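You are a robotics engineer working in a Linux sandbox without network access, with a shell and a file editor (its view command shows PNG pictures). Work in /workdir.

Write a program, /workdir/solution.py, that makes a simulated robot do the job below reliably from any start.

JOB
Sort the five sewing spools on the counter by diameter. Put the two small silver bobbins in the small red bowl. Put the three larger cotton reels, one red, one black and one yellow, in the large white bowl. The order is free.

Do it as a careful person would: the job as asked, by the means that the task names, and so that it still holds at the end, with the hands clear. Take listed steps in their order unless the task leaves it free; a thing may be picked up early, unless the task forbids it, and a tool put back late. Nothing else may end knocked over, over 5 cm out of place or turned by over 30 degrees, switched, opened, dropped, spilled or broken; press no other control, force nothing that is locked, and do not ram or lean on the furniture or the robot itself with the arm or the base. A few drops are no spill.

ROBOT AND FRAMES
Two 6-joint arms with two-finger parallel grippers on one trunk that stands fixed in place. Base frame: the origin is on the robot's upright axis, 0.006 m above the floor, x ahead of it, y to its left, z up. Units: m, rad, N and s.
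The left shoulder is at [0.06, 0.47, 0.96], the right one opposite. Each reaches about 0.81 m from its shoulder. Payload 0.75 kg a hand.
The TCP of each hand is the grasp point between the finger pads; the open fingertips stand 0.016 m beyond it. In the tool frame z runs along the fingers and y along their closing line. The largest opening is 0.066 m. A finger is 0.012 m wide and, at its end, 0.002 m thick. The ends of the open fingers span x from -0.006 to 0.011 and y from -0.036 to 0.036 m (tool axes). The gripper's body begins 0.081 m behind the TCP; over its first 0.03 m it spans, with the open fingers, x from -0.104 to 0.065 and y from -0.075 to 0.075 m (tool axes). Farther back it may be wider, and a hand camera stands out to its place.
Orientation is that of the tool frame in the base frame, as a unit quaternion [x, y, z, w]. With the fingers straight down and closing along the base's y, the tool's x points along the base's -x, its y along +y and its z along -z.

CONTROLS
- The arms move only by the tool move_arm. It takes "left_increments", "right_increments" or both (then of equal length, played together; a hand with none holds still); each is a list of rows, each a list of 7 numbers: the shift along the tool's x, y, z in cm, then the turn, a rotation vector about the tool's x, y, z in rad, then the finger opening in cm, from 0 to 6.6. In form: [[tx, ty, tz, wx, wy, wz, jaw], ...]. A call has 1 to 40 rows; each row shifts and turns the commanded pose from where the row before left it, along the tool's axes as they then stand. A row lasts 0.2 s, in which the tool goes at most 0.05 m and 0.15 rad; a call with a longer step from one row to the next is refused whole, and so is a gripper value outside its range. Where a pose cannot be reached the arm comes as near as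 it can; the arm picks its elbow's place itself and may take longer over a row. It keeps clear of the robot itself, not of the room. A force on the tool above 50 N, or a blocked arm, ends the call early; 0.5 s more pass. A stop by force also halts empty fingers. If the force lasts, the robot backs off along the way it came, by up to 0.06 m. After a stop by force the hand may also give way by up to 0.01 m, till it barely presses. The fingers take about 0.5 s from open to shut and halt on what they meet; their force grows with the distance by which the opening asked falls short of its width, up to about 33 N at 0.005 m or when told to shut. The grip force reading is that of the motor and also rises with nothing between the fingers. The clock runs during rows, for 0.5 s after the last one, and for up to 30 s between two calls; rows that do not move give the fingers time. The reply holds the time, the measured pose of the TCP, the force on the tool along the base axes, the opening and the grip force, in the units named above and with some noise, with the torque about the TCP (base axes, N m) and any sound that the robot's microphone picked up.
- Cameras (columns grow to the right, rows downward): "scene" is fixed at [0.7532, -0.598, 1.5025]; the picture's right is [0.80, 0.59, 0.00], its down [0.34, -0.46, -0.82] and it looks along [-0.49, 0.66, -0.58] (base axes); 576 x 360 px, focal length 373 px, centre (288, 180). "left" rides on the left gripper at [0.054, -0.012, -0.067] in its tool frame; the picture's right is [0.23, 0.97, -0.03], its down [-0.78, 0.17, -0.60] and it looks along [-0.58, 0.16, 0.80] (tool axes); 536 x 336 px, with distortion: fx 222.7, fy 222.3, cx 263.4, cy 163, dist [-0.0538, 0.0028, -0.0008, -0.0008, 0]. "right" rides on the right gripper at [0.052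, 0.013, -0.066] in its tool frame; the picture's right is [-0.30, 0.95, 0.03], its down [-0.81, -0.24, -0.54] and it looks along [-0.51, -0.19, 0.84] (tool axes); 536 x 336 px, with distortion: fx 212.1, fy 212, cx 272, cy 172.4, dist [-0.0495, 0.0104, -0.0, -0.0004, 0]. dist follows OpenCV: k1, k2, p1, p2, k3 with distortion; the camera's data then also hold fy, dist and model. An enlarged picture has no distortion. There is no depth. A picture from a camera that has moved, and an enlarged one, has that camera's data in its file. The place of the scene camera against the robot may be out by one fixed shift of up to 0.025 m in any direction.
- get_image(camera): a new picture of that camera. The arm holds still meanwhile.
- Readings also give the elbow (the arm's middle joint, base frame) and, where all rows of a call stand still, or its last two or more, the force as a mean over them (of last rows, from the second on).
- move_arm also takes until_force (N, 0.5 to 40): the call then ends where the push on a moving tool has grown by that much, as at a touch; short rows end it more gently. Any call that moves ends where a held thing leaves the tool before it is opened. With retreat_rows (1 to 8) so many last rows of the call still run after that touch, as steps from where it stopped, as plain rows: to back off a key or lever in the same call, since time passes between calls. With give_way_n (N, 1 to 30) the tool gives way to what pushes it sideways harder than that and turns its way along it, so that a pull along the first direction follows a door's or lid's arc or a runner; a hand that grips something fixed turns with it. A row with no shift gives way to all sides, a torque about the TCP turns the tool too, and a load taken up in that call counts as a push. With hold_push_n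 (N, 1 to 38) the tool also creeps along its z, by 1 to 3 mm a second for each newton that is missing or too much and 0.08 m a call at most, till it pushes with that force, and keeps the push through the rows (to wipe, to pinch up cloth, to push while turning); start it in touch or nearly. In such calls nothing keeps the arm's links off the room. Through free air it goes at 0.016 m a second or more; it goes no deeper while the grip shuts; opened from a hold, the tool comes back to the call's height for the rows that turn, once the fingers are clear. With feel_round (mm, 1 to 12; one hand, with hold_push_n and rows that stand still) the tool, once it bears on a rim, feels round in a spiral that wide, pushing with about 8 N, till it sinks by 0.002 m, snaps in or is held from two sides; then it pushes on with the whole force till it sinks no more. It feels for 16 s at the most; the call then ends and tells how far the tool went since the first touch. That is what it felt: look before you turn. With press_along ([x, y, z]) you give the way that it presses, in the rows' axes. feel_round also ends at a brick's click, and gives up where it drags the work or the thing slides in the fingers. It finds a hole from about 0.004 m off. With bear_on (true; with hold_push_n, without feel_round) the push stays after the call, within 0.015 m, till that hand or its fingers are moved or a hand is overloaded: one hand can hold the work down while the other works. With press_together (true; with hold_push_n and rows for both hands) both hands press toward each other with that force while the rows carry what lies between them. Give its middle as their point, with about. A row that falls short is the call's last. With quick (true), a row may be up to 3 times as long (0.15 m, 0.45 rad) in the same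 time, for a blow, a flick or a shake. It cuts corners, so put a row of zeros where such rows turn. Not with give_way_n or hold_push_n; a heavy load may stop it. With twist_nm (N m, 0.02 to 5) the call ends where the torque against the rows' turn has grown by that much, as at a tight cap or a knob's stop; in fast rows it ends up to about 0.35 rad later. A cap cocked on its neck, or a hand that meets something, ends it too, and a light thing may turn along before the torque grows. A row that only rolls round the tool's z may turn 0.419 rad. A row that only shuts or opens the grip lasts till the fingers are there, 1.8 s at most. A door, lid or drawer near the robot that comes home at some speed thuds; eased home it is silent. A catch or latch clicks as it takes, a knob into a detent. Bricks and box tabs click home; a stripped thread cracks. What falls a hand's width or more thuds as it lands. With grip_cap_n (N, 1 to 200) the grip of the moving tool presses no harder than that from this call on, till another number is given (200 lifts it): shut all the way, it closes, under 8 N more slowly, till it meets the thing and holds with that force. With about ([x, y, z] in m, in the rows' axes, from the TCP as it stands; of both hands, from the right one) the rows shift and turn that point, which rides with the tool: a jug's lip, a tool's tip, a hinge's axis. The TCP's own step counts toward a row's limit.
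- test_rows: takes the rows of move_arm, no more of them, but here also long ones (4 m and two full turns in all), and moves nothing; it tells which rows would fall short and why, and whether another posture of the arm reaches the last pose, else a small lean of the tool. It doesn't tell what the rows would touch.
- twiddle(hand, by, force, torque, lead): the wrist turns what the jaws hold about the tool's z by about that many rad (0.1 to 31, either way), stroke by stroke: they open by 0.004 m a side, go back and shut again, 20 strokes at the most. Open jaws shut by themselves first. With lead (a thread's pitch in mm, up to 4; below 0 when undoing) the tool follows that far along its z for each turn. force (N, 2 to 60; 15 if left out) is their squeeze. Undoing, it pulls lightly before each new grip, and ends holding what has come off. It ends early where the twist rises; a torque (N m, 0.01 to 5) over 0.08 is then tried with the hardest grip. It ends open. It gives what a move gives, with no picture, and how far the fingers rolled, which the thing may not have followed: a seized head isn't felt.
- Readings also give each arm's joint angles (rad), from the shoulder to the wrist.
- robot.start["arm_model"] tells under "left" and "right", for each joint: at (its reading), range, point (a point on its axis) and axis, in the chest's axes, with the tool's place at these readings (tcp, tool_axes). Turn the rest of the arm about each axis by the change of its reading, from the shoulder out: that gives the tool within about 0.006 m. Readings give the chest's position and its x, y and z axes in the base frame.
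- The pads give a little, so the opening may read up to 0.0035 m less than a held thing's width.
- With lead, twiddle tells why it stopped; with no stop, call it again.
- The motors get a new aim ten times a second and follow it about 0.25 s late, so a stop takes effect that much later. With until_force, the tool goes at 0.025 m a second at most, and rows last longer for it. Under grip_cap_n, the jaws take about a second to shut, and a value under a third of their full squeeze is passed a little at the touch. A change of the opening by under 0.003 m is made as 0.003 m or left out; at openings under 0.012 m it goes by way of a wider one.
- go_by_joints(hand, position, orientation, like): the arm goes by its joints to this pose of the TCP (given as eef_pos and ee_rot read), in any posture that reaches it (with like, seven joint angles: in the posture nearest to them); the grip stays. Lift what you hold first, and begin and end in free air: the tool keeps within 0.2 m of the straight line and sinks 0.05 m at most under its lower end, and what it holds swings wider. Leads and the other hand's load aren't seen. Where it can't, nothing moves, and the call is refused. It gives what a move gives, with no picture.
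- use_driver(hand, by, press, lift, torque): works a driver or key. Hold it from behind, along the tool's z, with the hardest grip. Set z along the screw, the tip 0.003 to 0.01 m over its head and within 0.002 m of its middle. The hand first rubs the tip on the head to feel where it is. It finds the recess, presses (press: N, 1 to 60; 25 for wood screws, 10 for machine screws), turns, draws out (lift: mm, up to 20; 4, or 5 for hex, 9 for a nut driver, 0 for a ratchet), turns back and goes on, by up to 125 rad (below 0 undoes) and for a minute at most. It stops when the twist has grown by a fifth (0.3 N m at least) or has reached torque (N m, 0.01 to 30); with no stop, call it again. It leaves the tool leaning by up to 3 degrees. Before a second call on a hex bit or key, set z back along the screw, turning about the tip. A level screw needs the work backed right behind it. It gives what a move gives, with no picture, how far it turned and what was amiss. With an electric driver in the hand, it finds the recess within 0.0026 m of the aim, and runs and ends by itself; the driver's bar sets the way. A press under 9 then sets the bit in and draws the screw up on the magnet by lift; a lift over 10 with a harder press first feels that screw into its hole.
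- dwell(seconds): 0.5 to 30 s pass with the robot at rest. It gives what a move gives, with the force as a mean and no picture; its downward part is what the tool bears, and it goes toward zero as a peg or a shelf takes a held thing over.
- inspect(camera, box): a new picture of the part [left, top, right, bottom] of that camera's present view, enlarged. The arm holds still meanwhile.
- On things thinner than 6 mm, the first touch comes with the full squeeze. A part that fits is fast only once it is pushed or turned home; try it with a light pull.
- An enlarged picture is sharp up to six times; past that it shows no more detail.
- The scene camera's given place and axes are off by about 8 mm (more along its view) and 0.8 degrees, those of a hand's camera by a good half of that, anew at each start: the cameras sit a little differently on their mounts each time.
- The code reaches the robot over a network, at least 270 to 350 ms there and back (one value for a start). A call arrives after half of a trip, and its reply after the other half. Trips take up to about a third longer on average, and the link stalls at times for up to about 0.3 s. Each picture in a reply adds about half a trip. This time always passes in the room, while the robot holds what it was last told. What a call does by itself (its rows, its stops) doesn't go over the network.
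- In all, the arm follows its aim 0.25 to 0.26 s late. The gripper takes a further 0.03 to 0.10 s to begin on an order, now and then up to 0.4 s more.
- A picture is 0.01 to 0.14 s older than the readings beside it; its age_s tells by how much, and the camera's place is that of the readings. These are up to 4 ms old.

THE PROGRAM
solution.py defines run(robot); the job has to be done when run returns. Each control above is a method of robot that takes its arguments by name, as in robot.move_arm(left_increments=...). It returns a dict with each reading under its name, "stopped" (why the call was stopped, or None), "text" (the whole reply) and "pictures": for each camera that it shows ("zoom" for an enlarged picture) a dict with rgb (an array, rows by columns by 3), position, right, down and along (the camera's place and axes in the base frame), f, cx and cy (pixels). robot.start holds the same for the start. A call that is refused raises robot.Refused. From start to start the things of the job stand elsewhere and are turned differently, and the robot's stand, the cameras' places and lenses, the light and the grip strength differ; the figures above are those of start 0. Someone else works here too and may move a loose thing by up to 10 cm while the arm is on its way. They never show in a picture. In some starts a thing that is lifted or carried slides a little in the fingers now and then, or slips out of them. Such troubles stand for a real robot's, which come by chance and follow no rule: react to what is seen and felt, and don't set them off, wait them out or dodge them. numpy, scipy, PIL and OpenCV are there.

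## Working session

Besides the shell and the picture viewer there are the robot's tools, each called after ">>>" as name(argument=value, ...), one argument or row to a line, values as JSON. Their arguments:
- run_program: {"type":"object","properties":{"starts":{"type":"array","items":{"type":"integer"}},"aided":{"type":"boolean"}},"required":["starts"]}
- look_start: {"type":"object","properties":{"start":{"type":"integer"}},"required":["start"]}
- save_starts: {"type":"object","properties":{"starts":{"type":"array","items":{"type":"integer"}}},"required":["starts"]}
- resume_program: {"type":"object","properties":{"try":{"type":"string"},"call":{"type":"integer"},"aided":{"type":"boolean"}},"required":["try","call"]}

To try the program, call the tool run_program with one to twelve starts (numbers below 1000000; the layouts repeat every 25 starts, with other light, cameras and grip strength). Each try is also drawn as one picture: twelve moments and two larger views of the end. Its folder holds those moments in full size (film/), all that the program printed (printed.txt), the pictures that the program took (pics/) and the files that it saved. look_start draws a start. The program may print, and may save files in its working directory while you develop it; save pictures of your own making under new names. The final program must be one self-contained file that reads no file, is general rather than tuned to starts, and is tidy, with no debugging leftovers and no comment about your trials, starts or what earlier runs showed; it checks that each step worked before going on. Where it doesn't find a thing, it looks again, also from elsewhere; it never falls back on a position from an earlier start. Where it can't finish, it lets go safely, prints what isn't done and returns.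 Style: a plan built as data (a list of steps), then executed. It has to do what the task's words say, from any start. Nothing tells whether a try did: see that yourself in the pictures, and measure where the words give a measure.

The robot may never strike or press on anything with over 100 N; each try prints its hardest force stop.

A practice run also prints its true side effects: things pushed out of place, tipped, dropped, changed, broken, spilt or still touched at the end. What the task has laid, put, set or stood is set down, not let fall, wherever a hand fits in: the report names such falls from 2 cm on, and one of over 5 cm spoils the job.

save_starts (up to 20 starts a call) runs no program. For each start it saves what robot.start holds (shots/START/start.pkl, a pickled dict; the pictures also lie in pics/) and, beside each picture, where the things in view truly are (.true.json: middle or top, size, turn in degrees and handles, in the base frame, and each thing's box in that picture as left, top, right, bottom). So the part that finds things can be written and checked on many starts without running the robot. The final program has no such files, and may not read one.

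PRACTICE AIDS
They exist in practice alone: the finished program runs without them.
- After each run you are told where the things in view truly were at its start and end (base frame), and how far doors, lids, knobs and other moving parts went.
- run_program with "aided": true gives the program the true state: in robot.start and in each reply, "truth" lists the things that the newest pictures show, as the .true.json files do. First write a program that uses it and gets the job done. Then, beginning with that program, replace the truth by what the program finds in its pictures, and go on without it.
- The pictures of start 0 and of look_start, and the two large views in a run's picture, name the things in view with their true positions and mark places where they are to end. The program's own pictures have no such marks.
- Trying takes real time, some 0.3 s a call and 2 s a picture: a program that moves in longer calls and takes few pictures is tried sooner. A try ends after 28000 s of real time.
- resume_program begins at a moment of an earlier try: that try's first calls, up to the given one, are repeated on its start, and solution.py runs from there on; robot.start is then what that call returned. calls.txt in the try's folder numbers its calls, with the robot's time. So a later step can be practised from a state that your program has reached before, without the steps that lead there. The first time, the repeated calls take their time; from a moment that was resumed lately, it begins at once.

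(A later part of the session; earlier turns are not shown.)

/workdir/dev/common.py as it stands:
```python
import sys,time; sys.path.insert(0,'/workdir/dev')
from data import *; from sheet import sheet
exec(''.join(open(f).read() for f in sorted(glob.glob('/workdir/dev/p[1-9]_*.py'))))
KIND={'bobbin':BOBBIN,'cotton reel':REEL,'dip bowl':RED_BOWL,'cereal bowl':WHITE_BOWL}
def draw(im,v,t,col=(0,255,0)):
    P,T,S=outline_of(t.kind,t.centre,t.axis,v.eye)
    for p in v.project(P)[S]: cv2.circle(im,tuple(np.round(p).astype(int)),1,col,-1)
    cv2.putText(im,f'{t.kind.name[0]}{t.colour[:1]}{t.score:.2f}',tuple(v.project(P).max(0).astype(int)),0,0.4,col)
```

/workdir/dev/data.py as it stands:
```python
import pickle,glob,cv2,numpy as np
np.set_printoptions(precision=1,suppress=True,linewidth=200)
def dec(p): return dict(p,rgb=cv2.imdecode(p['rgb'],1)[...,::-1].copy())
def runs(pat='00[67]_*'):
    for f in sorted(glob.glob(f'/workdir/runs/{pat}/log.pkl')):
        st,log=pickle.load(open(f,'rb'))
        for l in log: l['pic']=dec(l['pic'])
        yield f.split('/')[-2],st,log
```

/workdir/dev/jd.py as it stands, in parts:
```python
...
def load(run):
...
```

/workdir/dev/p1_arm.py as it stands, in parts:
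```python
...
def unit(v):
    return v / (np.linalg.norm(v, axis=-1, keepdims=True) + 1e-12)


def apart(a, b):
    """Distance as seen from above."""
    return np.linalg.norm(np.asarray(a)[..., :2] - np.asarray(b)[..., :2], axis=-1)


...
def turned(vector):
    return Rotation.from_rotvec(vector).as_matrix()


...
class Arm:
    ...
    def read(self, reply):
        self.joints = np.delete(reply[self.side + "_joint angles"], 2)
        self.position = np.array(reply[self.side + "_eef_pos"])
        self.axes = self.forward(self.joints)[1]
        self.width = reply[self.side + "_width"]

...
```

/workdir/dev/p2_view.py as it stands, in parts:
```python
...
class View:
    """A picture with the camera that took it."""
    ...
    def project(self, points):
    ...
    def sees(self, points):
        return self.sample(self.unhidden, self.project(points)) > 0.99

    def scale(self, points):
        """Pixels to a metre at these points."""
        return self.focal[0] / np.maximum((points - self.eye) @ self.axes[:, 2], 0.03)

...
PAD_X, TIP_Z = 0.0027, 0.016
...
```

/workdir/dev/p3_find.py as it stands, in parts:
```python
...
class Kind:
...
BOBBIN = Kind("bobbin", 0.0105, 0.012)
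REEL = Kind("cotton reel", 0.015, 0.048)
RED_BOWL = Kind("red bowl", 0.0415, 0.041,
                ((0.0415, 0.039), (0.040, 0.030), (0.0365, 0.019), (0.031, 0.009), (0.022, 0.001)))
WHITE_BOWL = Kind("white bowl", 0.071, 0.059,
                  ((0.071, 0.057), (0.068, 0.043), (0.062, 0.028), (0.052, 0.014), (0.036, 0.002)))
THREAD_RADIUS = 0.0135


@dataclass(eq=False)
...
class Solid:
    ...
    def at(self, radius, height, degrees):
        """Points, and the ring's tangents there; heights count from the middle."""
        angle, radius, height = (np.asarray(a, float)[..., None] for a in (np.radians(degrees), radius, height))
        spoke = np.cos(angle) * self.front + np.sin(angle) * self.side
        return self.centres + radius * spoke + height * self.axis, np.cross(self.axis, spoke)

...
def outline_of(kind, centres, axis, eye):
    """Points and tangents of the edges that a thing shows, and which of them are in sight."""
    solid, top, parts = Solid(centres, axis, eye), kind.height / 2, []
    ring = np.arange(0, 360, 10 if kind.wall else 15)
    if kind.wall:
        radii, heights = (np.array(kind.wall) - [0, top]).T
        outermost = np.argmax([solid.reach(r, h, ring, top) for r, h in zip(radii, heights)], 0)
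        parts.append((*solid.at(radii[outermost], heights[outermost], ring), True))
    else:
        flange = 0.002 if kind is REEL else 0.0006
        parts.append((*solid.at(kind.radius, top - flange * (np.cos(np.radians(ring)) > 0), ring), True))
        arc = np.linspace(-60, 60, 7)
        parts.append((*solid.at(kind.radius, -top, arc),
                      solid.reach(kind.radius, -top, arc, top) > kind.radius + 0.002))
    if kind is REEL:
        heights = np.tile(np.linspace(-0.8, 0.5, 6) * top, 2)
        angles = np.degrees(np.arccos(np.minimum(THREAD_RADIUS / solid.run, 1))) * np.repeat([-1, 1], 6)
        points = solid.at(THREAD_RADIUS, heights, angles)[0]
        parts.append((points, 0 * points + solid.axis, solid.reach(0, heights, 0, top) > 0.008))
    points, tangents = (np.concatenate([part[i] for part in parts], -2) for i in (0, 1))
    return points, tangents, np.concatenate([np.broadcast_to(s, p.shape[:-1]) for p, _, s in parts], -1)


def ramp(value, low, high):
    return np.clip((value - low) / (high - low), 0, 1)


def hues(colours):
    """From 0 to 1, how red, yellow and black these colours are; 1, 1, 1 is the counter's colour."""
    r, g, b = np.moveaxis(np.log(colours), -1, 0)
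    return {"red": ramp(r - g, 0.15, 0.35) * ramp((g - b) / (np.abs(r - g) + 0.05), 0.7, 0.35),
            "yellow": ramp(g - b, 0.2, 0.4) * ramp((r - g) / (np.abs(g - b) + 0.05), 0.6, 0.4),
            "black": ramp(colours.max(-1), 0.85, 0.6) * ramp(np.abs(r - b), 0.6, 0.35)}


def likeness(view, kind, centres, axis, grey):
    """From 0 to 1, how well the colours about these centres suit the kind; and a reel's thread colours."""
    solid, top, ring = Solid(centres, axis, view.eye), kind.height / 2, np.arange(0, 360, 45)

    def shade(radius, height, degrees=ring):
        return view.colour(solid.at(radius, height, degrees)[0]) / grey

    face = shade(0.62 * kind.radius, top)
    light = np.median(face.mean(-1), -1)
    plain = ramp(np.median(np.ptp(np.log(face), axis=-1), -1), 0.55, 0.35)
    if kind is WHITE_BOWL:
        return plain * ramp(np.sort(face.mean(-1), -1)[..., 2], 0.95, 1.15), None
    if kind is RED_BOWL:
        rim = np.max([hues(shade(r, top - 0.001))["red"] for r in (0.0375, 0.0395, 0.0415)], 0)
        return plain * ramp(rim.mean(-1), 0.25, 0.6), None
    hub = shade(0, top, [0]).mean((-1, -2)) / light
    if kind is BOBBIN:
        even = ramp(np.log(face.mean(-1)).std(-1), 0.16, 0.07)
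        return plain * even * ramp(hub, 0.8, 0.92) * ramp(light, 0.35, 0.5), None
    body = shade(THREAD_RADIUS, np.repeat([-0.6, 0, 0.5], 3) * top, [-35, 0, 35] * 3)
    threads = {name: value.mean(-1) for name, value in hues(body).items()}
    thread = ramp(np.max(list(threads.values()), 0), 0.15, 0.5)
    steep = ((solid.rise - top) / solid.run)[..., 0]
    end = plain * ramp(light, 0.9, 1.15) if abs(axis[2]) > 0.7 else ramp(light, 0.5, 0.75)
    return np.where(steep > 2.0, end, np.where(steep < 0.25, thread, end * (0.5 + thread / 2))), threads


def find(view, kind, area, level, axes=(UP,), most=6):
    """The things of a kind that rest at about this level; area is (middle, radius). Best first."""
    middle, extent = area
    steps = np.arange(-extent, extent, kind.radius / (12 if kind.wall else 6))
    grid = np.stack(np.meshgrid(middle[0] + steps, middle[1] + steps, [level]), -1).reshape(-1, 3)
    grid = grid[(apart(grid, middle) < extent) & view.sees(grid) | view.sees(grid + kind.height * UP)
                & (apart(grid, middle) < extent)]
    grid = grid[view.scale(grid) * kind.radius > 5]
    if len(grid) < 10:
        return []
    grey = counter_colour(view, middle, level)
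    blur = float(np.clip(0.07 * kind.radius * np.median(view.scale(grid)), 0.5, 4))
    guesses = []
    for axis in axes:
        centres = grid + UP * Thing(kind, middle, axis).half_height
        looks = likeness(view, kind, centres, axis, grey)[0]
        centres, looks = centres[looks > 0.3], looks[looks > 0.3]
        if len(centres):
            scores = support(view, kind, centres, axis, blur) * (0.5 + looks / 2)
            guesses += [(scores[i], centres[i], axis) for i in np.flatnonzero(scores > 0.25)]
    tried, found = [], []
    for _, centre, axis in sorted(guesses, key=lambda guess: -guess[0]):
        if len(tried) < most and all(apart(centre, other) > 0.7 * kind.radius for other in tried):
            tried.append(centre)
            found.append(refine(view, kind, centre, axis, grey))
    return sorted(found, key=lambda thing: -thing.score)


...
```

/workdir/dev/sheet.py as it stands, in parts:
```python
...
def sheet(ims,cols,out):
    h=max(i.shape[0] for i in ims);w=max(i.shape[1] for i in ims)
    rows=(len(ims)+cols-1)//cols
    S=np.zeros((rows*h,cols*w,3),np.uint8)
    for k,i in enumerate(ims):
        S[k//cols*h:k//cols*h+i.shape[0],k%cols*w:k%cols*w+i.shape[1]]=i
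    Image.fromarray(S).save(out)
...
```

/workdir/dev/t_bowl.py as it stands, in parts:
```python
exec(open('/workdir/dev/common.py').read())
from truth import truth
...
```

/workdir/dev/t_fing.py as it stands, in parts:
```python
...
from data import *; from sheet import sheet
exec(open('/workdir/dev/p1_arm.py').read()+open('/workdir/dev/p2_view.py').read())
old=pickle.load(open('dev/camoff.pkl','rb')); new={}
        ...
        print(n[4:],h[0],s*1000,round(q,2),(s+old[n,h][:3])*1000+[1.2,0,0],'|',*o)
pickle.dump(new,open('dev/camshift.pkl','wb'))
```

```bash
cd /workdir; cat > dev/t_all.py <<'E'
exec(open('/workdir/dev/common.py').read())
shift=pickle.load(open('dev/camshift.pkl','rb')); R=[]; M=[]; FP=[]
from multiprocessing import Pool
def do(a):
    n,st,log=a; R=[]; FP=[]
    for i,l in enumerate(log):
        if l['tag']=='fingers': continue
        v=View(l['pic'])
        if l['cam']!='scene': v.eye=v.eye+l['R']@shift[n,l['cam']]
        T=[t for t in l['truth'] if t['name'] in KIND]
        if not T: continue
        lev=T[0]['foot_top_z'][0] if l['cam']!='scene' else 0.912
        mid=np.mean([t['centre'] for t in T],0) if l['tgt'] is None else np.array(l['tgt']['centre'])
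        for name,k in KIND.items():
            if l['tag']=='scene' and not k.wall: continue
            if 'zoom' in l['tag'] and name!=l['tgt']['name']: continue
            ext=0.42 if l['tgt'] is None else 0.2 if l['tag']=='high' else 0.12
            F=find(v,k,(mid,ext),lev); used=[]
            for t in T:
                c=np.array(t['centre'])
                if t['name']!=name: continue
                ok=[f for f in F if apart(f.centre,c)<0.06 and apart(f.centre,c)<=min(apart(f.centre,u['centre']) for u in T if u['name']==name)+0.02]; used+=ok
                if apart(c,mid)<ext-0.03 and v.sees(c+CUBE*[k.radius+.01,k.radius+.01,k.height/2]).all():
                    R.append((n,i,l['tag'],name,c,ok[0] if ok else None,l['tgt'] is not None and apart(l['tgt']['centre'],c)<0.001))
            FP+=[(n,i,l['tag'],name,f) for f in F if f not in used and f.score>0.3]
    return R,FP
if __name__=='__main__':
    with Pool(2) as p: out=p.map(do,list(runs()))
    R=sum([o[0] for o in out],[]); FP=sum([o[1] for o in out],[])
    pickle.dump((R,FP),open('dev/det.pkl','wb'))
    for tag in('scene','tile','high','highzoom','lowzoom'):
        for name in KIND:
            S=sorted(round(100*r[5].score) if r[5] else 0 for r in R if r[2]==tag and r[3]==name and (r[6] or tag in('scene','tile')))
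            if S: print(tag,name,len(S),S[:10],'med',np.median(S),'FP',sorted([round(100*f[4].score) for f in FP if f[2]==tag and f[3]==name])[::-1][:8])
E
time python3 dev/t_all.py
cat > dev/t_show.py <<'E'
exec(open('/workdir/dev/common.py').read())
shift=pickle.load(open('dev/camshift.pkl','rb')); R,FP=pickle.load(open('dev/det.pkl','rb')); D={n:log for n,st,log in runs()}
def getv(n,i):
    l=D[n][i]; v=View(l['pic'])
    if l['cam']!='scene': v.eye=v.eye+l['R']@shift[n,l['cam']]
    return v,l
def crop(n,i,t,c=None,k=None,S=200):
    v,l=getv(n,i); c=t.centre if t else c; k=t.kind if t else k
    p=v.project(c); r=max(k.radius*1.25,k.height*0.8,0.02)*v.scale(c); z=S/2/r
    im=cv2.warpAffine(l['pic']['rgb'],np.array([[z,0,S/2-z*p[0]],[0,z,S/2-z*p[1]]]),(S,S))
    if t:
        P,T,Sh=outline_of(t.kind,t.centre,t.axis,v.eye)
        for q in (v.project(P)[Sh]-p)*z+S/2: cv2.circle(im,tuple(np.round(q).astype(int)),1,(0,255,0),-1)
        cv2.putText(im,f'{t.score:.2f} {t.dbg[0]:.2f} {t.colour}',(2,S-4),0,0.45,(255,0,255))
    cv2.putText(im,f'{n[9:]}:{i}',(2,12),0,0.45,(255,0,255)); return im
E
python3 - <<'E'
exec(open('/workdir/dev/t_show.py').read())
I=[]
for name in KIND:
    L=sorted([r for r in R if r[3]==name and (r[6] or r[2]=='tile')],key=lambda r:r[5].score if r[5] else 0)
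    I+=[crop(r[0],r[1],r[5],r[4],KIND[name]) for r in L[:6]+[x for x in L if x[2]=='tile'][-2:]]
sheet(I,8,'view/a.png')
E
```

```text
scene dip bowl 12 [30, 63, 64, 67, 74, 75, 76, 77, 80, 82] med 75.5 FP []
scene cereal bowl 10 [57, 73, 83, 85, 90, 90, 91, 94, 97, 98] med 90.0 FP [45, 32, 32]
tile bobbin 38 [0, 49, 50, 54, 55, 57, 58, 60, 61, 69] med 75.0 FP [52, 49, 47, 47, 46, 45, 45, 45]
tile cotton reel 52 [0, 48, 50, 77, 81, 81, 83, 85, 86, 86] med 89.0 FP [53, 53, 49, 49, 47, 47, 42, 39]
tile dip bowl 5 [92, 94, 94, 94, 96] med 94.0 FP []
tile cereal bowl 7 [57, 61, 93, 95, 96, 98, 98] med 95.0 FP []
high bobbin 23 [67, 68, 69, 71, 71, 73, 75, 78, 78, 79] med 80.0 FP [67, 60, 59, 59, 57, 57, 57, 57]
high cotton reel 31 [41, 45, 45, 53, 71, 71, 73, 81, 87, 87] med 90.0 FP [69, 64, 59, 58, 56, 55, 55, 55]
high dip bowl 11 [92, 94, 95, 95, 96, 96, 96, 96, 96, 97] med 96.0 FP []
high cereal bowl 10 [72, 78, 80, 81, 84, 84, 84, 86, 88, 88] med 84.0 FP [46, 45, 38, 31]
highzoom bobbin 23 [78, 82, 83, 84, 87, 87, 89, 90, 90, 90] med 90.0 FP [37, 35]
highzoom cotton reel 31 [46, 46, 47, 48, 73, 78, 78, 81, 88, 88] med 94.0 FP [46, 31]
highzoom dip bowl 11 [95, 95, 96, 96, 97, 97, 97, 97, 97, 98] med 97.0 FP []
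highzoom cereal bowl 10 [78, 81, 82, 84, 84, 86, 86, 86, 89, 90] med 85.0 FP []
lowzoom bobbin 24 [72, 78, 78, 79, 81, 81, 82, 82, 83, 83] med 85.0 FP [45]
lowzoom cotton reel 24 [46, 46, 47, 61, 87, 90, 90, 92, 93, 93] med 93.0 FP [55, 55, 54, 45, 45, 35, 33, 30]
real	1m40.264s
user	3m3.244s
sys	0m4.884s
```

View /workdir/view/a.png

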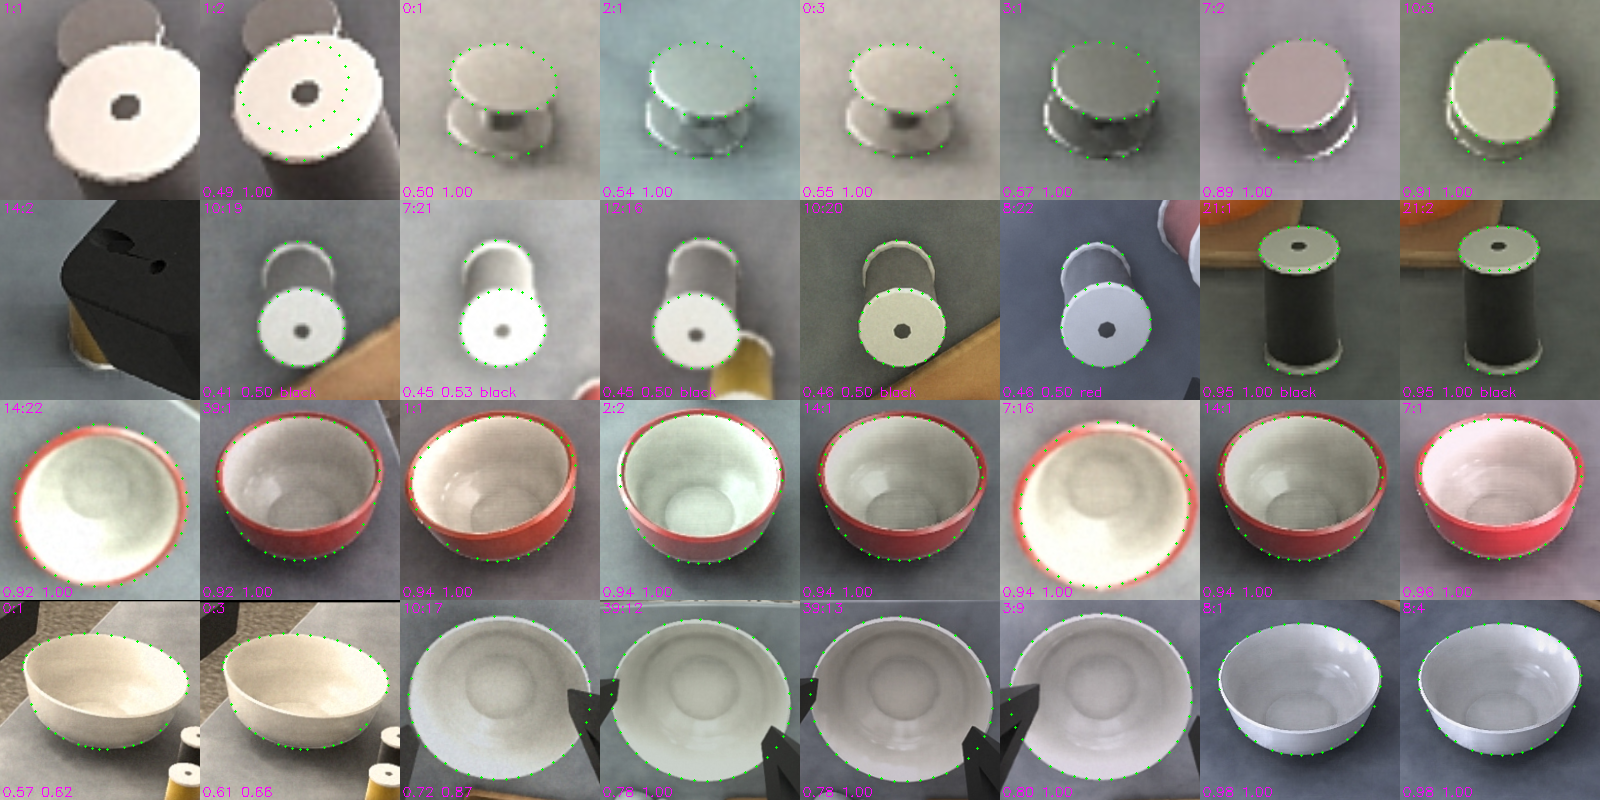

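```bash
cd /workdir; python3 - <<'E'
import re
s=open('dev/p3_find.py').read()
s=s.replace('''RED_BOWL = Kind("red bowl", 0.0415, 0.041,
                ((0.0415, 0.039), (0.040, 0.030), (0.0365, 0.019), (0.031, 0.009), (0.022, 0.001)))''','''RED_BOWL = Kind("red bowl", 0.0415, 0.041,
                ((0.0415, 0.039), (0.040, 0.030), (0.0365, 0.019), (0.031, 0.009), (0.022, 0.001)))''')
s=s.replace('''    if kind.wall:
        radii, heights''','''    if kind is RED_BOWL:
        parts.append((*solid.at(LINING_RADIUS, top - 0.001, ring), True))
    elif kind is WHITE_BOWL:
        radii, heights''')
s=s.replace('THREAD_RADIUS = 0.0135\n','THREAD_RADIUS = 0.0135\nLINING_RADIUS = 0.038  # where the red bowl\'s pale inside meets its red rim\n')
a=s.index('    face = shade(0.62'); b=s.index('def find(')
s=s[:a]+'''    face = shade(0.62 * kind.radius, top)
    light = np.median(face.mean(-1), -1)
    plain = ramp(np.median(np.ptp(np.log(face), axis=-1), -1), 0.85, 0.6)
    if kind is WHITE_BOWL:
        return plain * ramp(np.sort(face.mean(-1), -1)[..., 3], 0.9, 1.1), None
    if kind is RED_BOWL:
        rim = np.max([hues(shade(r, top - 0.001))["red"] for r in (0.038, 0.040, 0.042)], 0)
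        return plain * ramp(rim.mean(-1) - hues(face)["red"].mean(-1) / 2, 0.1, 0.4), None
    hub = shade([0] + [0.001] * 4, top, [0, 0, 90, 180, 270]).mean(-1).min(-1) / light
    even = ramp(np.log(face.mean(-1)).std(-1), 0.18, 0.07)
    if kind is BOBBIN:
        around = np.log(shade(0.024, -top, np.arange(0, 360, 30)))
        bare = ramp(np.ptp(around, axis=-1), 0.25, 0.12) * ramp(np.abs(around.mean(-1)), 0.6, 0.4)
        return plain * even * ramp(hub, 0.8, 0.9) * ramp(light, 0.35, 0.5) * ramp(bare.mean(-1), 0.2, 0.45), None
    body = shade(THREAD_RADIUS, np.repeat([-0.6, -0.2, 0.2], 3) * top, [-35, 0, 35] * 3)
    threads = {name: value.mean(-1) for name, value in hues(body).items()}
    thread = ramp(np.max(list(threads.values()), 0), 0.15, 0.5)
    steep = ((solid.rise - top) / solid.run)[..., 0]
    end = plain * even * ramp(hub, 0.92, 0.8) * ramp(light, *((0.85, 1.1) if abs(axis[2]) > 0.7 else (0.5, 0.7)))
    return np.where(steep > 0.25, end, thread), threads


'''+s[b:]
s=s.replace('ramp(r - g, 0.15, 0.35) * ramp((g - b) / (np.abs(r - g) + 0.05), 0.7, 0.35)','ramp(r - g, 0.15, 0.35) * ramp((g - b) / (np.abs(r - g) + 0.05), 0.9, 0.55)')
s=s.replace('ramp((r - g) / (np.abs(g - b) + 0.05), 0.6, 0.4)','ramp((r - g) / (np.abs(g - b) + 0.05), 0.75, 0.5)').replace('ramp(colours.max(-1), 0.85, 0.6)','ramp(colours.max(-1), 1.1, 0.6)')
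open('dev/p3_find.py','w').write(s)
s=open('dev/p2_view.py').read()
s+='''

def finger_corners(width, side):
    """The corners of one finger's hull in the tool frame."""
    sections = ((TIP_Z, 0.005, 0.0025), (-0.040, 0.017, 0.029), (-0.062, 0.021, 0.032))
    return np.array([[PAD_X + x * half, side * (width / 2 + y * thick), z]
                     for z, half, thick in sections for x, y in product((-1, 1), (0, 1))])


def hide(view, points):
    """Marks the part of the picture behind the hull of these points as not seen."""
    hull = cv2.convexHull(np.clip(view.project(points), -5e3, 5e3).astype(np.int32))
    cv2.fillConvexPoly(view.unhidden, hull, 0)
    cv2.polylines(view.unhidden, [hull], True, 0, int(0.002 * view.scale(points[0])) + 1)
'''
open('dev/p2_view.py','w').write(s)
for f in('dev/t_all.py','dev/t_show.py'):
    s=open(f).read().replace("v.eye=v.eye+l['R']@shift[n,l['cam']]","v.eye=v.eye+l['R']@shift[n,l['cam']]; [hide(v,l['p']+finger_corners(l['w'],sd)@l['R'].T) for sd in(1,-1)]"); open(f,'w').write(s)
E
python3 dev/t_all.py
python3 - <<'E'
exec(open('/workdir/dev/t_show.py').read())
I=[]
for name in ('bobbin','cotton reel'):
    I+=[crop(f[0],f[1],f[4]) for f in sorted([f for f in FP if f[3]==name],key=lambda f:-f[4].score)[:8]]
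sheet(I,8,'view/a.png'); A=np.array(__import__('PIL.Image').Image.open('view/a.png'))
J=[]
for n in ('007_start7','007_start0','007_start12'):
    i=[i for i,l in enumerate(D[n]) if l['tag']=='high'][0 if n!='007_start12' else -1]; v,l=getv(n,i); im=l['pic']['rgb'].copy(); im[...,1]=np.where(v.unhidden>0.5,im[...,1],im[...,1]//2+50); J.append(im[:,:533])
cv2.imwrite('view/a.png',np.vstack([A[:,:1599],np.hstack(J)])[...,::-1])
# pose errors
for n in D:
  for h in('left','right'):
    o=[]
    for i,l in enumerate(D[n]):
        L=[r for r in R if r[0]==n and r[1]==i and r[5] and r[5].score>0.7]
        if l['tag']=='high' and l['cam']==h and len(L)>=3:
            v,_=getv(n,i)
            def res(x):
                E=turned(l['R']@x[3:]); out=[]
                for r in L:
                    d=l['p']+x[:3]+E@(r[5].centre-l['p'])-r[4]; s=unit(r[5].centre-v.eye); out+=list((d-0.85*s*(d@s))*1000)
                return np.r_[out,x[:3]*100]
            f=least_squares(res,np.zeros(6),loss='soft_l1'); o+=[f.x[:3].__mul__(1000).round().astype(int),np.degrees(f.x[3:]),'|']
    if o: print(n[9:],h[0],*o[:9])
E
```

```text
scene dip bowl 12 [56, 80, 80, 85, 87, 87, 87, 87, 87, 91] med 87.0 FP []
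scene cereal bowl 10 [73, 85, 90, 90, 90, 91, 94, 97, 97, 98] med 90.5 FP [45, 45, 41, 35, 32, 32, 31]
tile bobbin 38 [0, 0, 50, 54, 55, 57, 58, 60, 61, 69] med 75.0 FP [52, 47, 45, 45, 45, 44, 44, 43]
tile cotton reel 52 [0, 62, 66, 77, 81, 81, 83, 85, 86, 86] med 89.0 FP [53, 33]
tile dip bowl 5 [96, 96, 96, 97, 97] med 96.0 FP [40]
tile cereal bowl 7 [92, 92, 93, 95, 96, 98, 98] med 95.0 FP []
high bobbin 23 [67, 68, 69, 71, 71, 73, 75, 78, 78, 79] med 80.0 FP [63, 62, 60, 59, 59, 57, 57, 57]
high cotton reel 31 [81, 82, 82, 85, 85, 86, 87, 87, 88, 88] med 91.0 FP [54, 39, 35, 32, 30]
high dip bowl 7 [95, 95, 96, 96, 96, 96, 97] med 96.0 FP [54, 51, 36]
high cereal bowl 1 [89] med 89.0 FP [62, 50, 44, 42, 41, 40, 35, 31]
highzoom bobbin 23 [78, 82, 83, 84, 87, 87, 89, 90, 90, 90] med 90.0 FP [33]
highzoom cotton reel 31 [78, 87, 88, 88, 89, 91, 91, 91, 92, 92] med 94.0 FP []
highzoom dip bowl 7 [97, 97, 97, 98, 98, 98, 98] med 98.0 FP []
highzoom cereal bowl 1 [90] med 90.0 FP []
lowzoom bobbin 24 [72, 78, 78, 79, 81, 81, 82, 82, 83, 83] med 85.0 FP []
lowzoom cotton reel 21 [90, 90, 91, 92, 92, 93, 93, 93, 93, 93] med 94.0 FP [55, 55, 54, 49, 45, 39, 35, 33]
1 l [-3 -2  7] [ 2.4 -2.7 -5.6] |
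0 r [-2  5  6] [-0.5  0.7  0.2] |
12 l [2 1 2] [-0.2  0.5 -0.1] | [2 0 2] [-0.3  0.9 -0.3] | [ 3 -2  1] [-0.6  1.8 -0.1] |
5 r [-3 -1  3] [-4.9 -2.7  2.1] |
8 l [-1 -2  2] [ 1.6 -2.   2.4] | [ 2 -3  5] [ 2.1 -0.8  1.8] | [-1  0  3] [ 2.2 -3.   2.4] |
```

View /workdir/view/a.png

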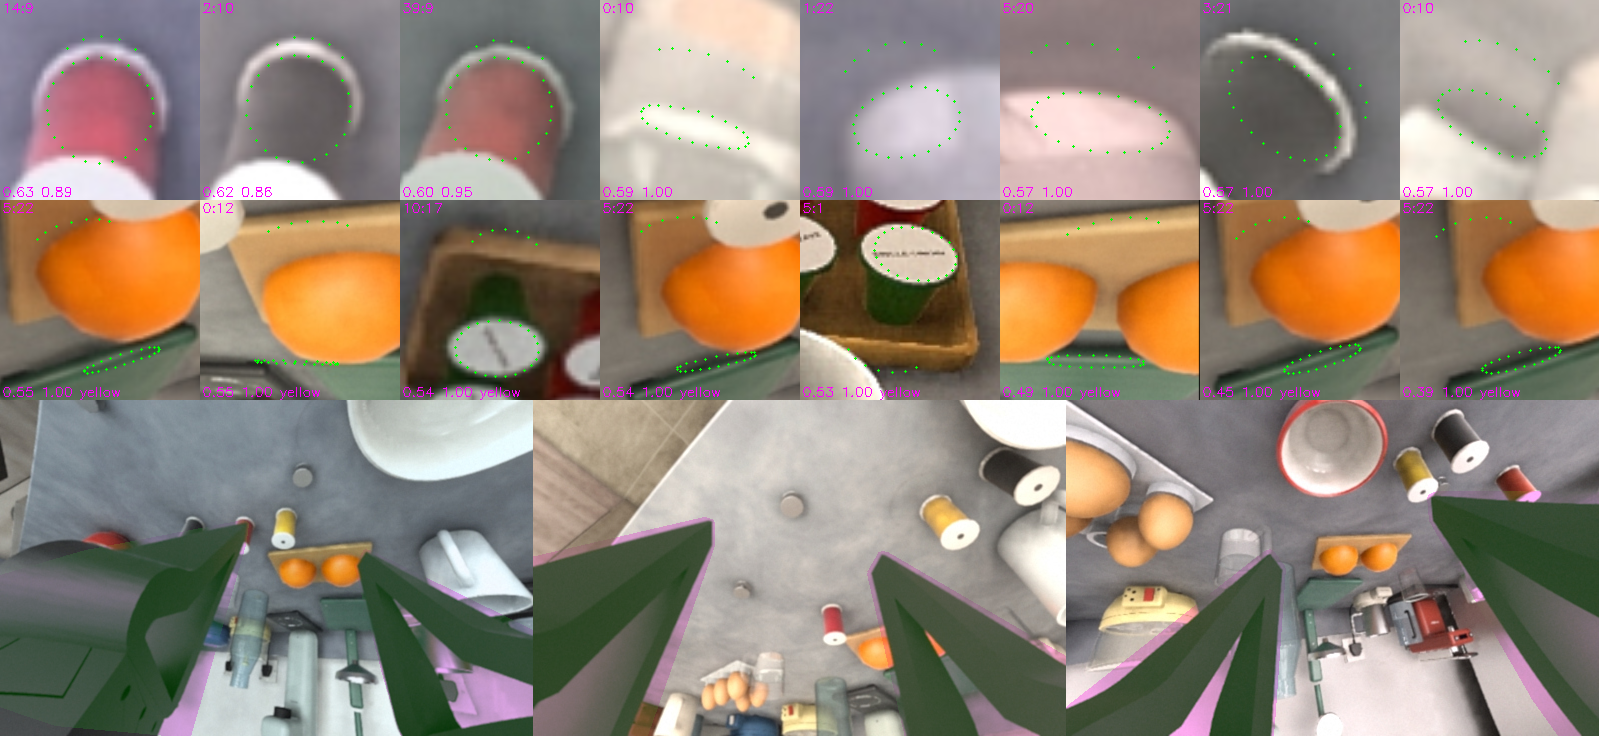

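```bash
cd /workdir; cat > dev/t_err.py <<'E'
exec(open('/workdir/dev/t_show.py').read())
G={}
for r in R:
    l=D[r[0]][r[1]]
    if l['cam']!='scene' and r[5] and r[5].score>0.7: G.setdefault((r[0],l['cam']),[]).append((r,l,getv(r[0],r[1])[0].eye))
names=list(KIND); keys=list(G)
def one(k,x,sc):
    out=[]
    for r,l,eye in G[k]:
        E=turned(l['R']@x[3:]); c=eye+(r[5].centre-eye)*(1+sc[names.index(r[3])+4*('zoom' in r[2])]); d=l['p']+x[:3]+E@(c-l['p'])-r[4]; s=unit(c-eye)
        out.append((d*1000,d@s*1000,np.linalg.norm(c-eye),np.degrees(E@r[5].axis)[:2],r,s))
    return out
def res(z):
    return np.concatenate([np.concatenate([(o[0]-0.5*o[1]*o[5])/(1+5*o[2]) for o in one(k,z[8+6*i:14+6*i],z[:8])]+[z[8+6*i:14+6*i]/[.005,.005,.005,.05,.05,.05]]) for i,k in enumerate(keys)]+[z[:8]/0.05])
f=least_squares(res,np.zeros(8+6*len(keys)),loss='soft_l1',x_scale=0.01); print('range bias %',dict(zip(names*2,zip((f.x[:4]*100).round(1).tolist(),(f.x[4:8]*100).round(1).tolist()))))
X=f.x[8:].reshape(-1,6); print(np.c_[X[:,:3]*1000,np.degrees(X[:,3:])].T.round().astype(int))
O=sum([one(k,X[i],f.x[:8]) for i,k in enumerate(keys)],[])
for name in names:
    for tag in('high','highzoom','lowzoom'):
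        L=[o for o in O if o[4][3]==name and o[4][2]==tag]
        if L: print(name,tag,len(L),'xyz rms',np.std([o[0] for o in L],0),'range',np.std([o[1] for o in L]).round(1),'max',np.abs([o[1] for o in L]).max().round(1),'axis rms',np.sqrt(np.mean(np.square([o[3] for o in L]))).round(1),'pred',np.degrees(np.sqrt(np.mean([o[4][5].covariance[3,3] for o in L]))).round(1),np.sqrt(np.mean([o[4][5].covariance[2,2] for o in L])).round(4))
E
python3 dev/t_err.py
```

```text
range bias % {'bobbin': (-3.0, -2.7), 'cotton reel': (-1.8, -2.1), 'dip bowl': (0.7, 0.8), 'cereal bowl': (0.7, 0.7)}
[[-5 -2  0 -1 -2  3  0 -2 -2 -1  0  0  1 -2 -2 -1 -1 -1 -1 -3 -1]
 [-5  3  5 -1  2 -2 -1  2  1 -2  0  0 -2  1  0  3  0  0  2 -4  0]
 [ 4  1  0  0  1 -1 -1  1  0 -1 -1  0  0  0  1  1  3  1 -1 -1 -1]
 [ 1 -2  4  1 -1 -5 -1  3 -2  1  1  0 -2  2 -2  1 -4  2  1  0  0]
 [-3 -2  2 -1  0  1  0  0  0 -1  0  0  1  0  0  1 -2  0 -1 -2  1]
 [-4  1 -1  1  0 -4  0 -1 -1  1 -4 -1 -2  0 -1  1  1  2  0  2  0]]
bobbin high 40 xyz rms [1.5 1.6 3.3] range 4.0 max 9.3 axis rms 3.0 pred 2.6 0.0037
bobbin highzoom 23 xyz rms [0.8 0.8 1.1] range 1.2 max 3.1 axis rms 1.2 pred 1.0 0.001
bobbin lowzoom 24 xyz rms [0.8 0.9 0.9] range 1.1 max 3.8 axis rms 0.7 pred 1.0 0.0005
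cotton reel high 62 xyz rms [3.  2.4 2.7] range 4.5 max 20.3 axis rms 1.3 pred 0.7 0.0016
cotton reel highzoom 31 xyz rms [0.6 0.8 0.9] range 0.9 max 2.9 axis rms 0.5 pred 0.3 0.0005
cotton reel lowzoom 21 xyz rms [0.7 0.9 0.9] range 0.9 max 3.2 axis rms 0.3 pred 0.2 0.0003
dip bowl high 9 xyz rms [1.4 0.7 0.8] range 1.0 max 1.6 axis rms 1.9 pred 1.0 0.0012
dip bowl highzoom 7 xyz rms [1.3 1.  0.9] range 1.2 max 2.5 axis rms 2.3 pred 0.6 0.0006
cereal bowl high 1 xyz rms [0. 0. 0.] range 0.0 max 0.6 axis rms 1.2 pred 0.5 0.0006
cereal bowl highzoom 1 xyz rms [0. 0. 0.] range 0.0 max 0.5 axis rms 1.3 pred 0.3 0.0004
```

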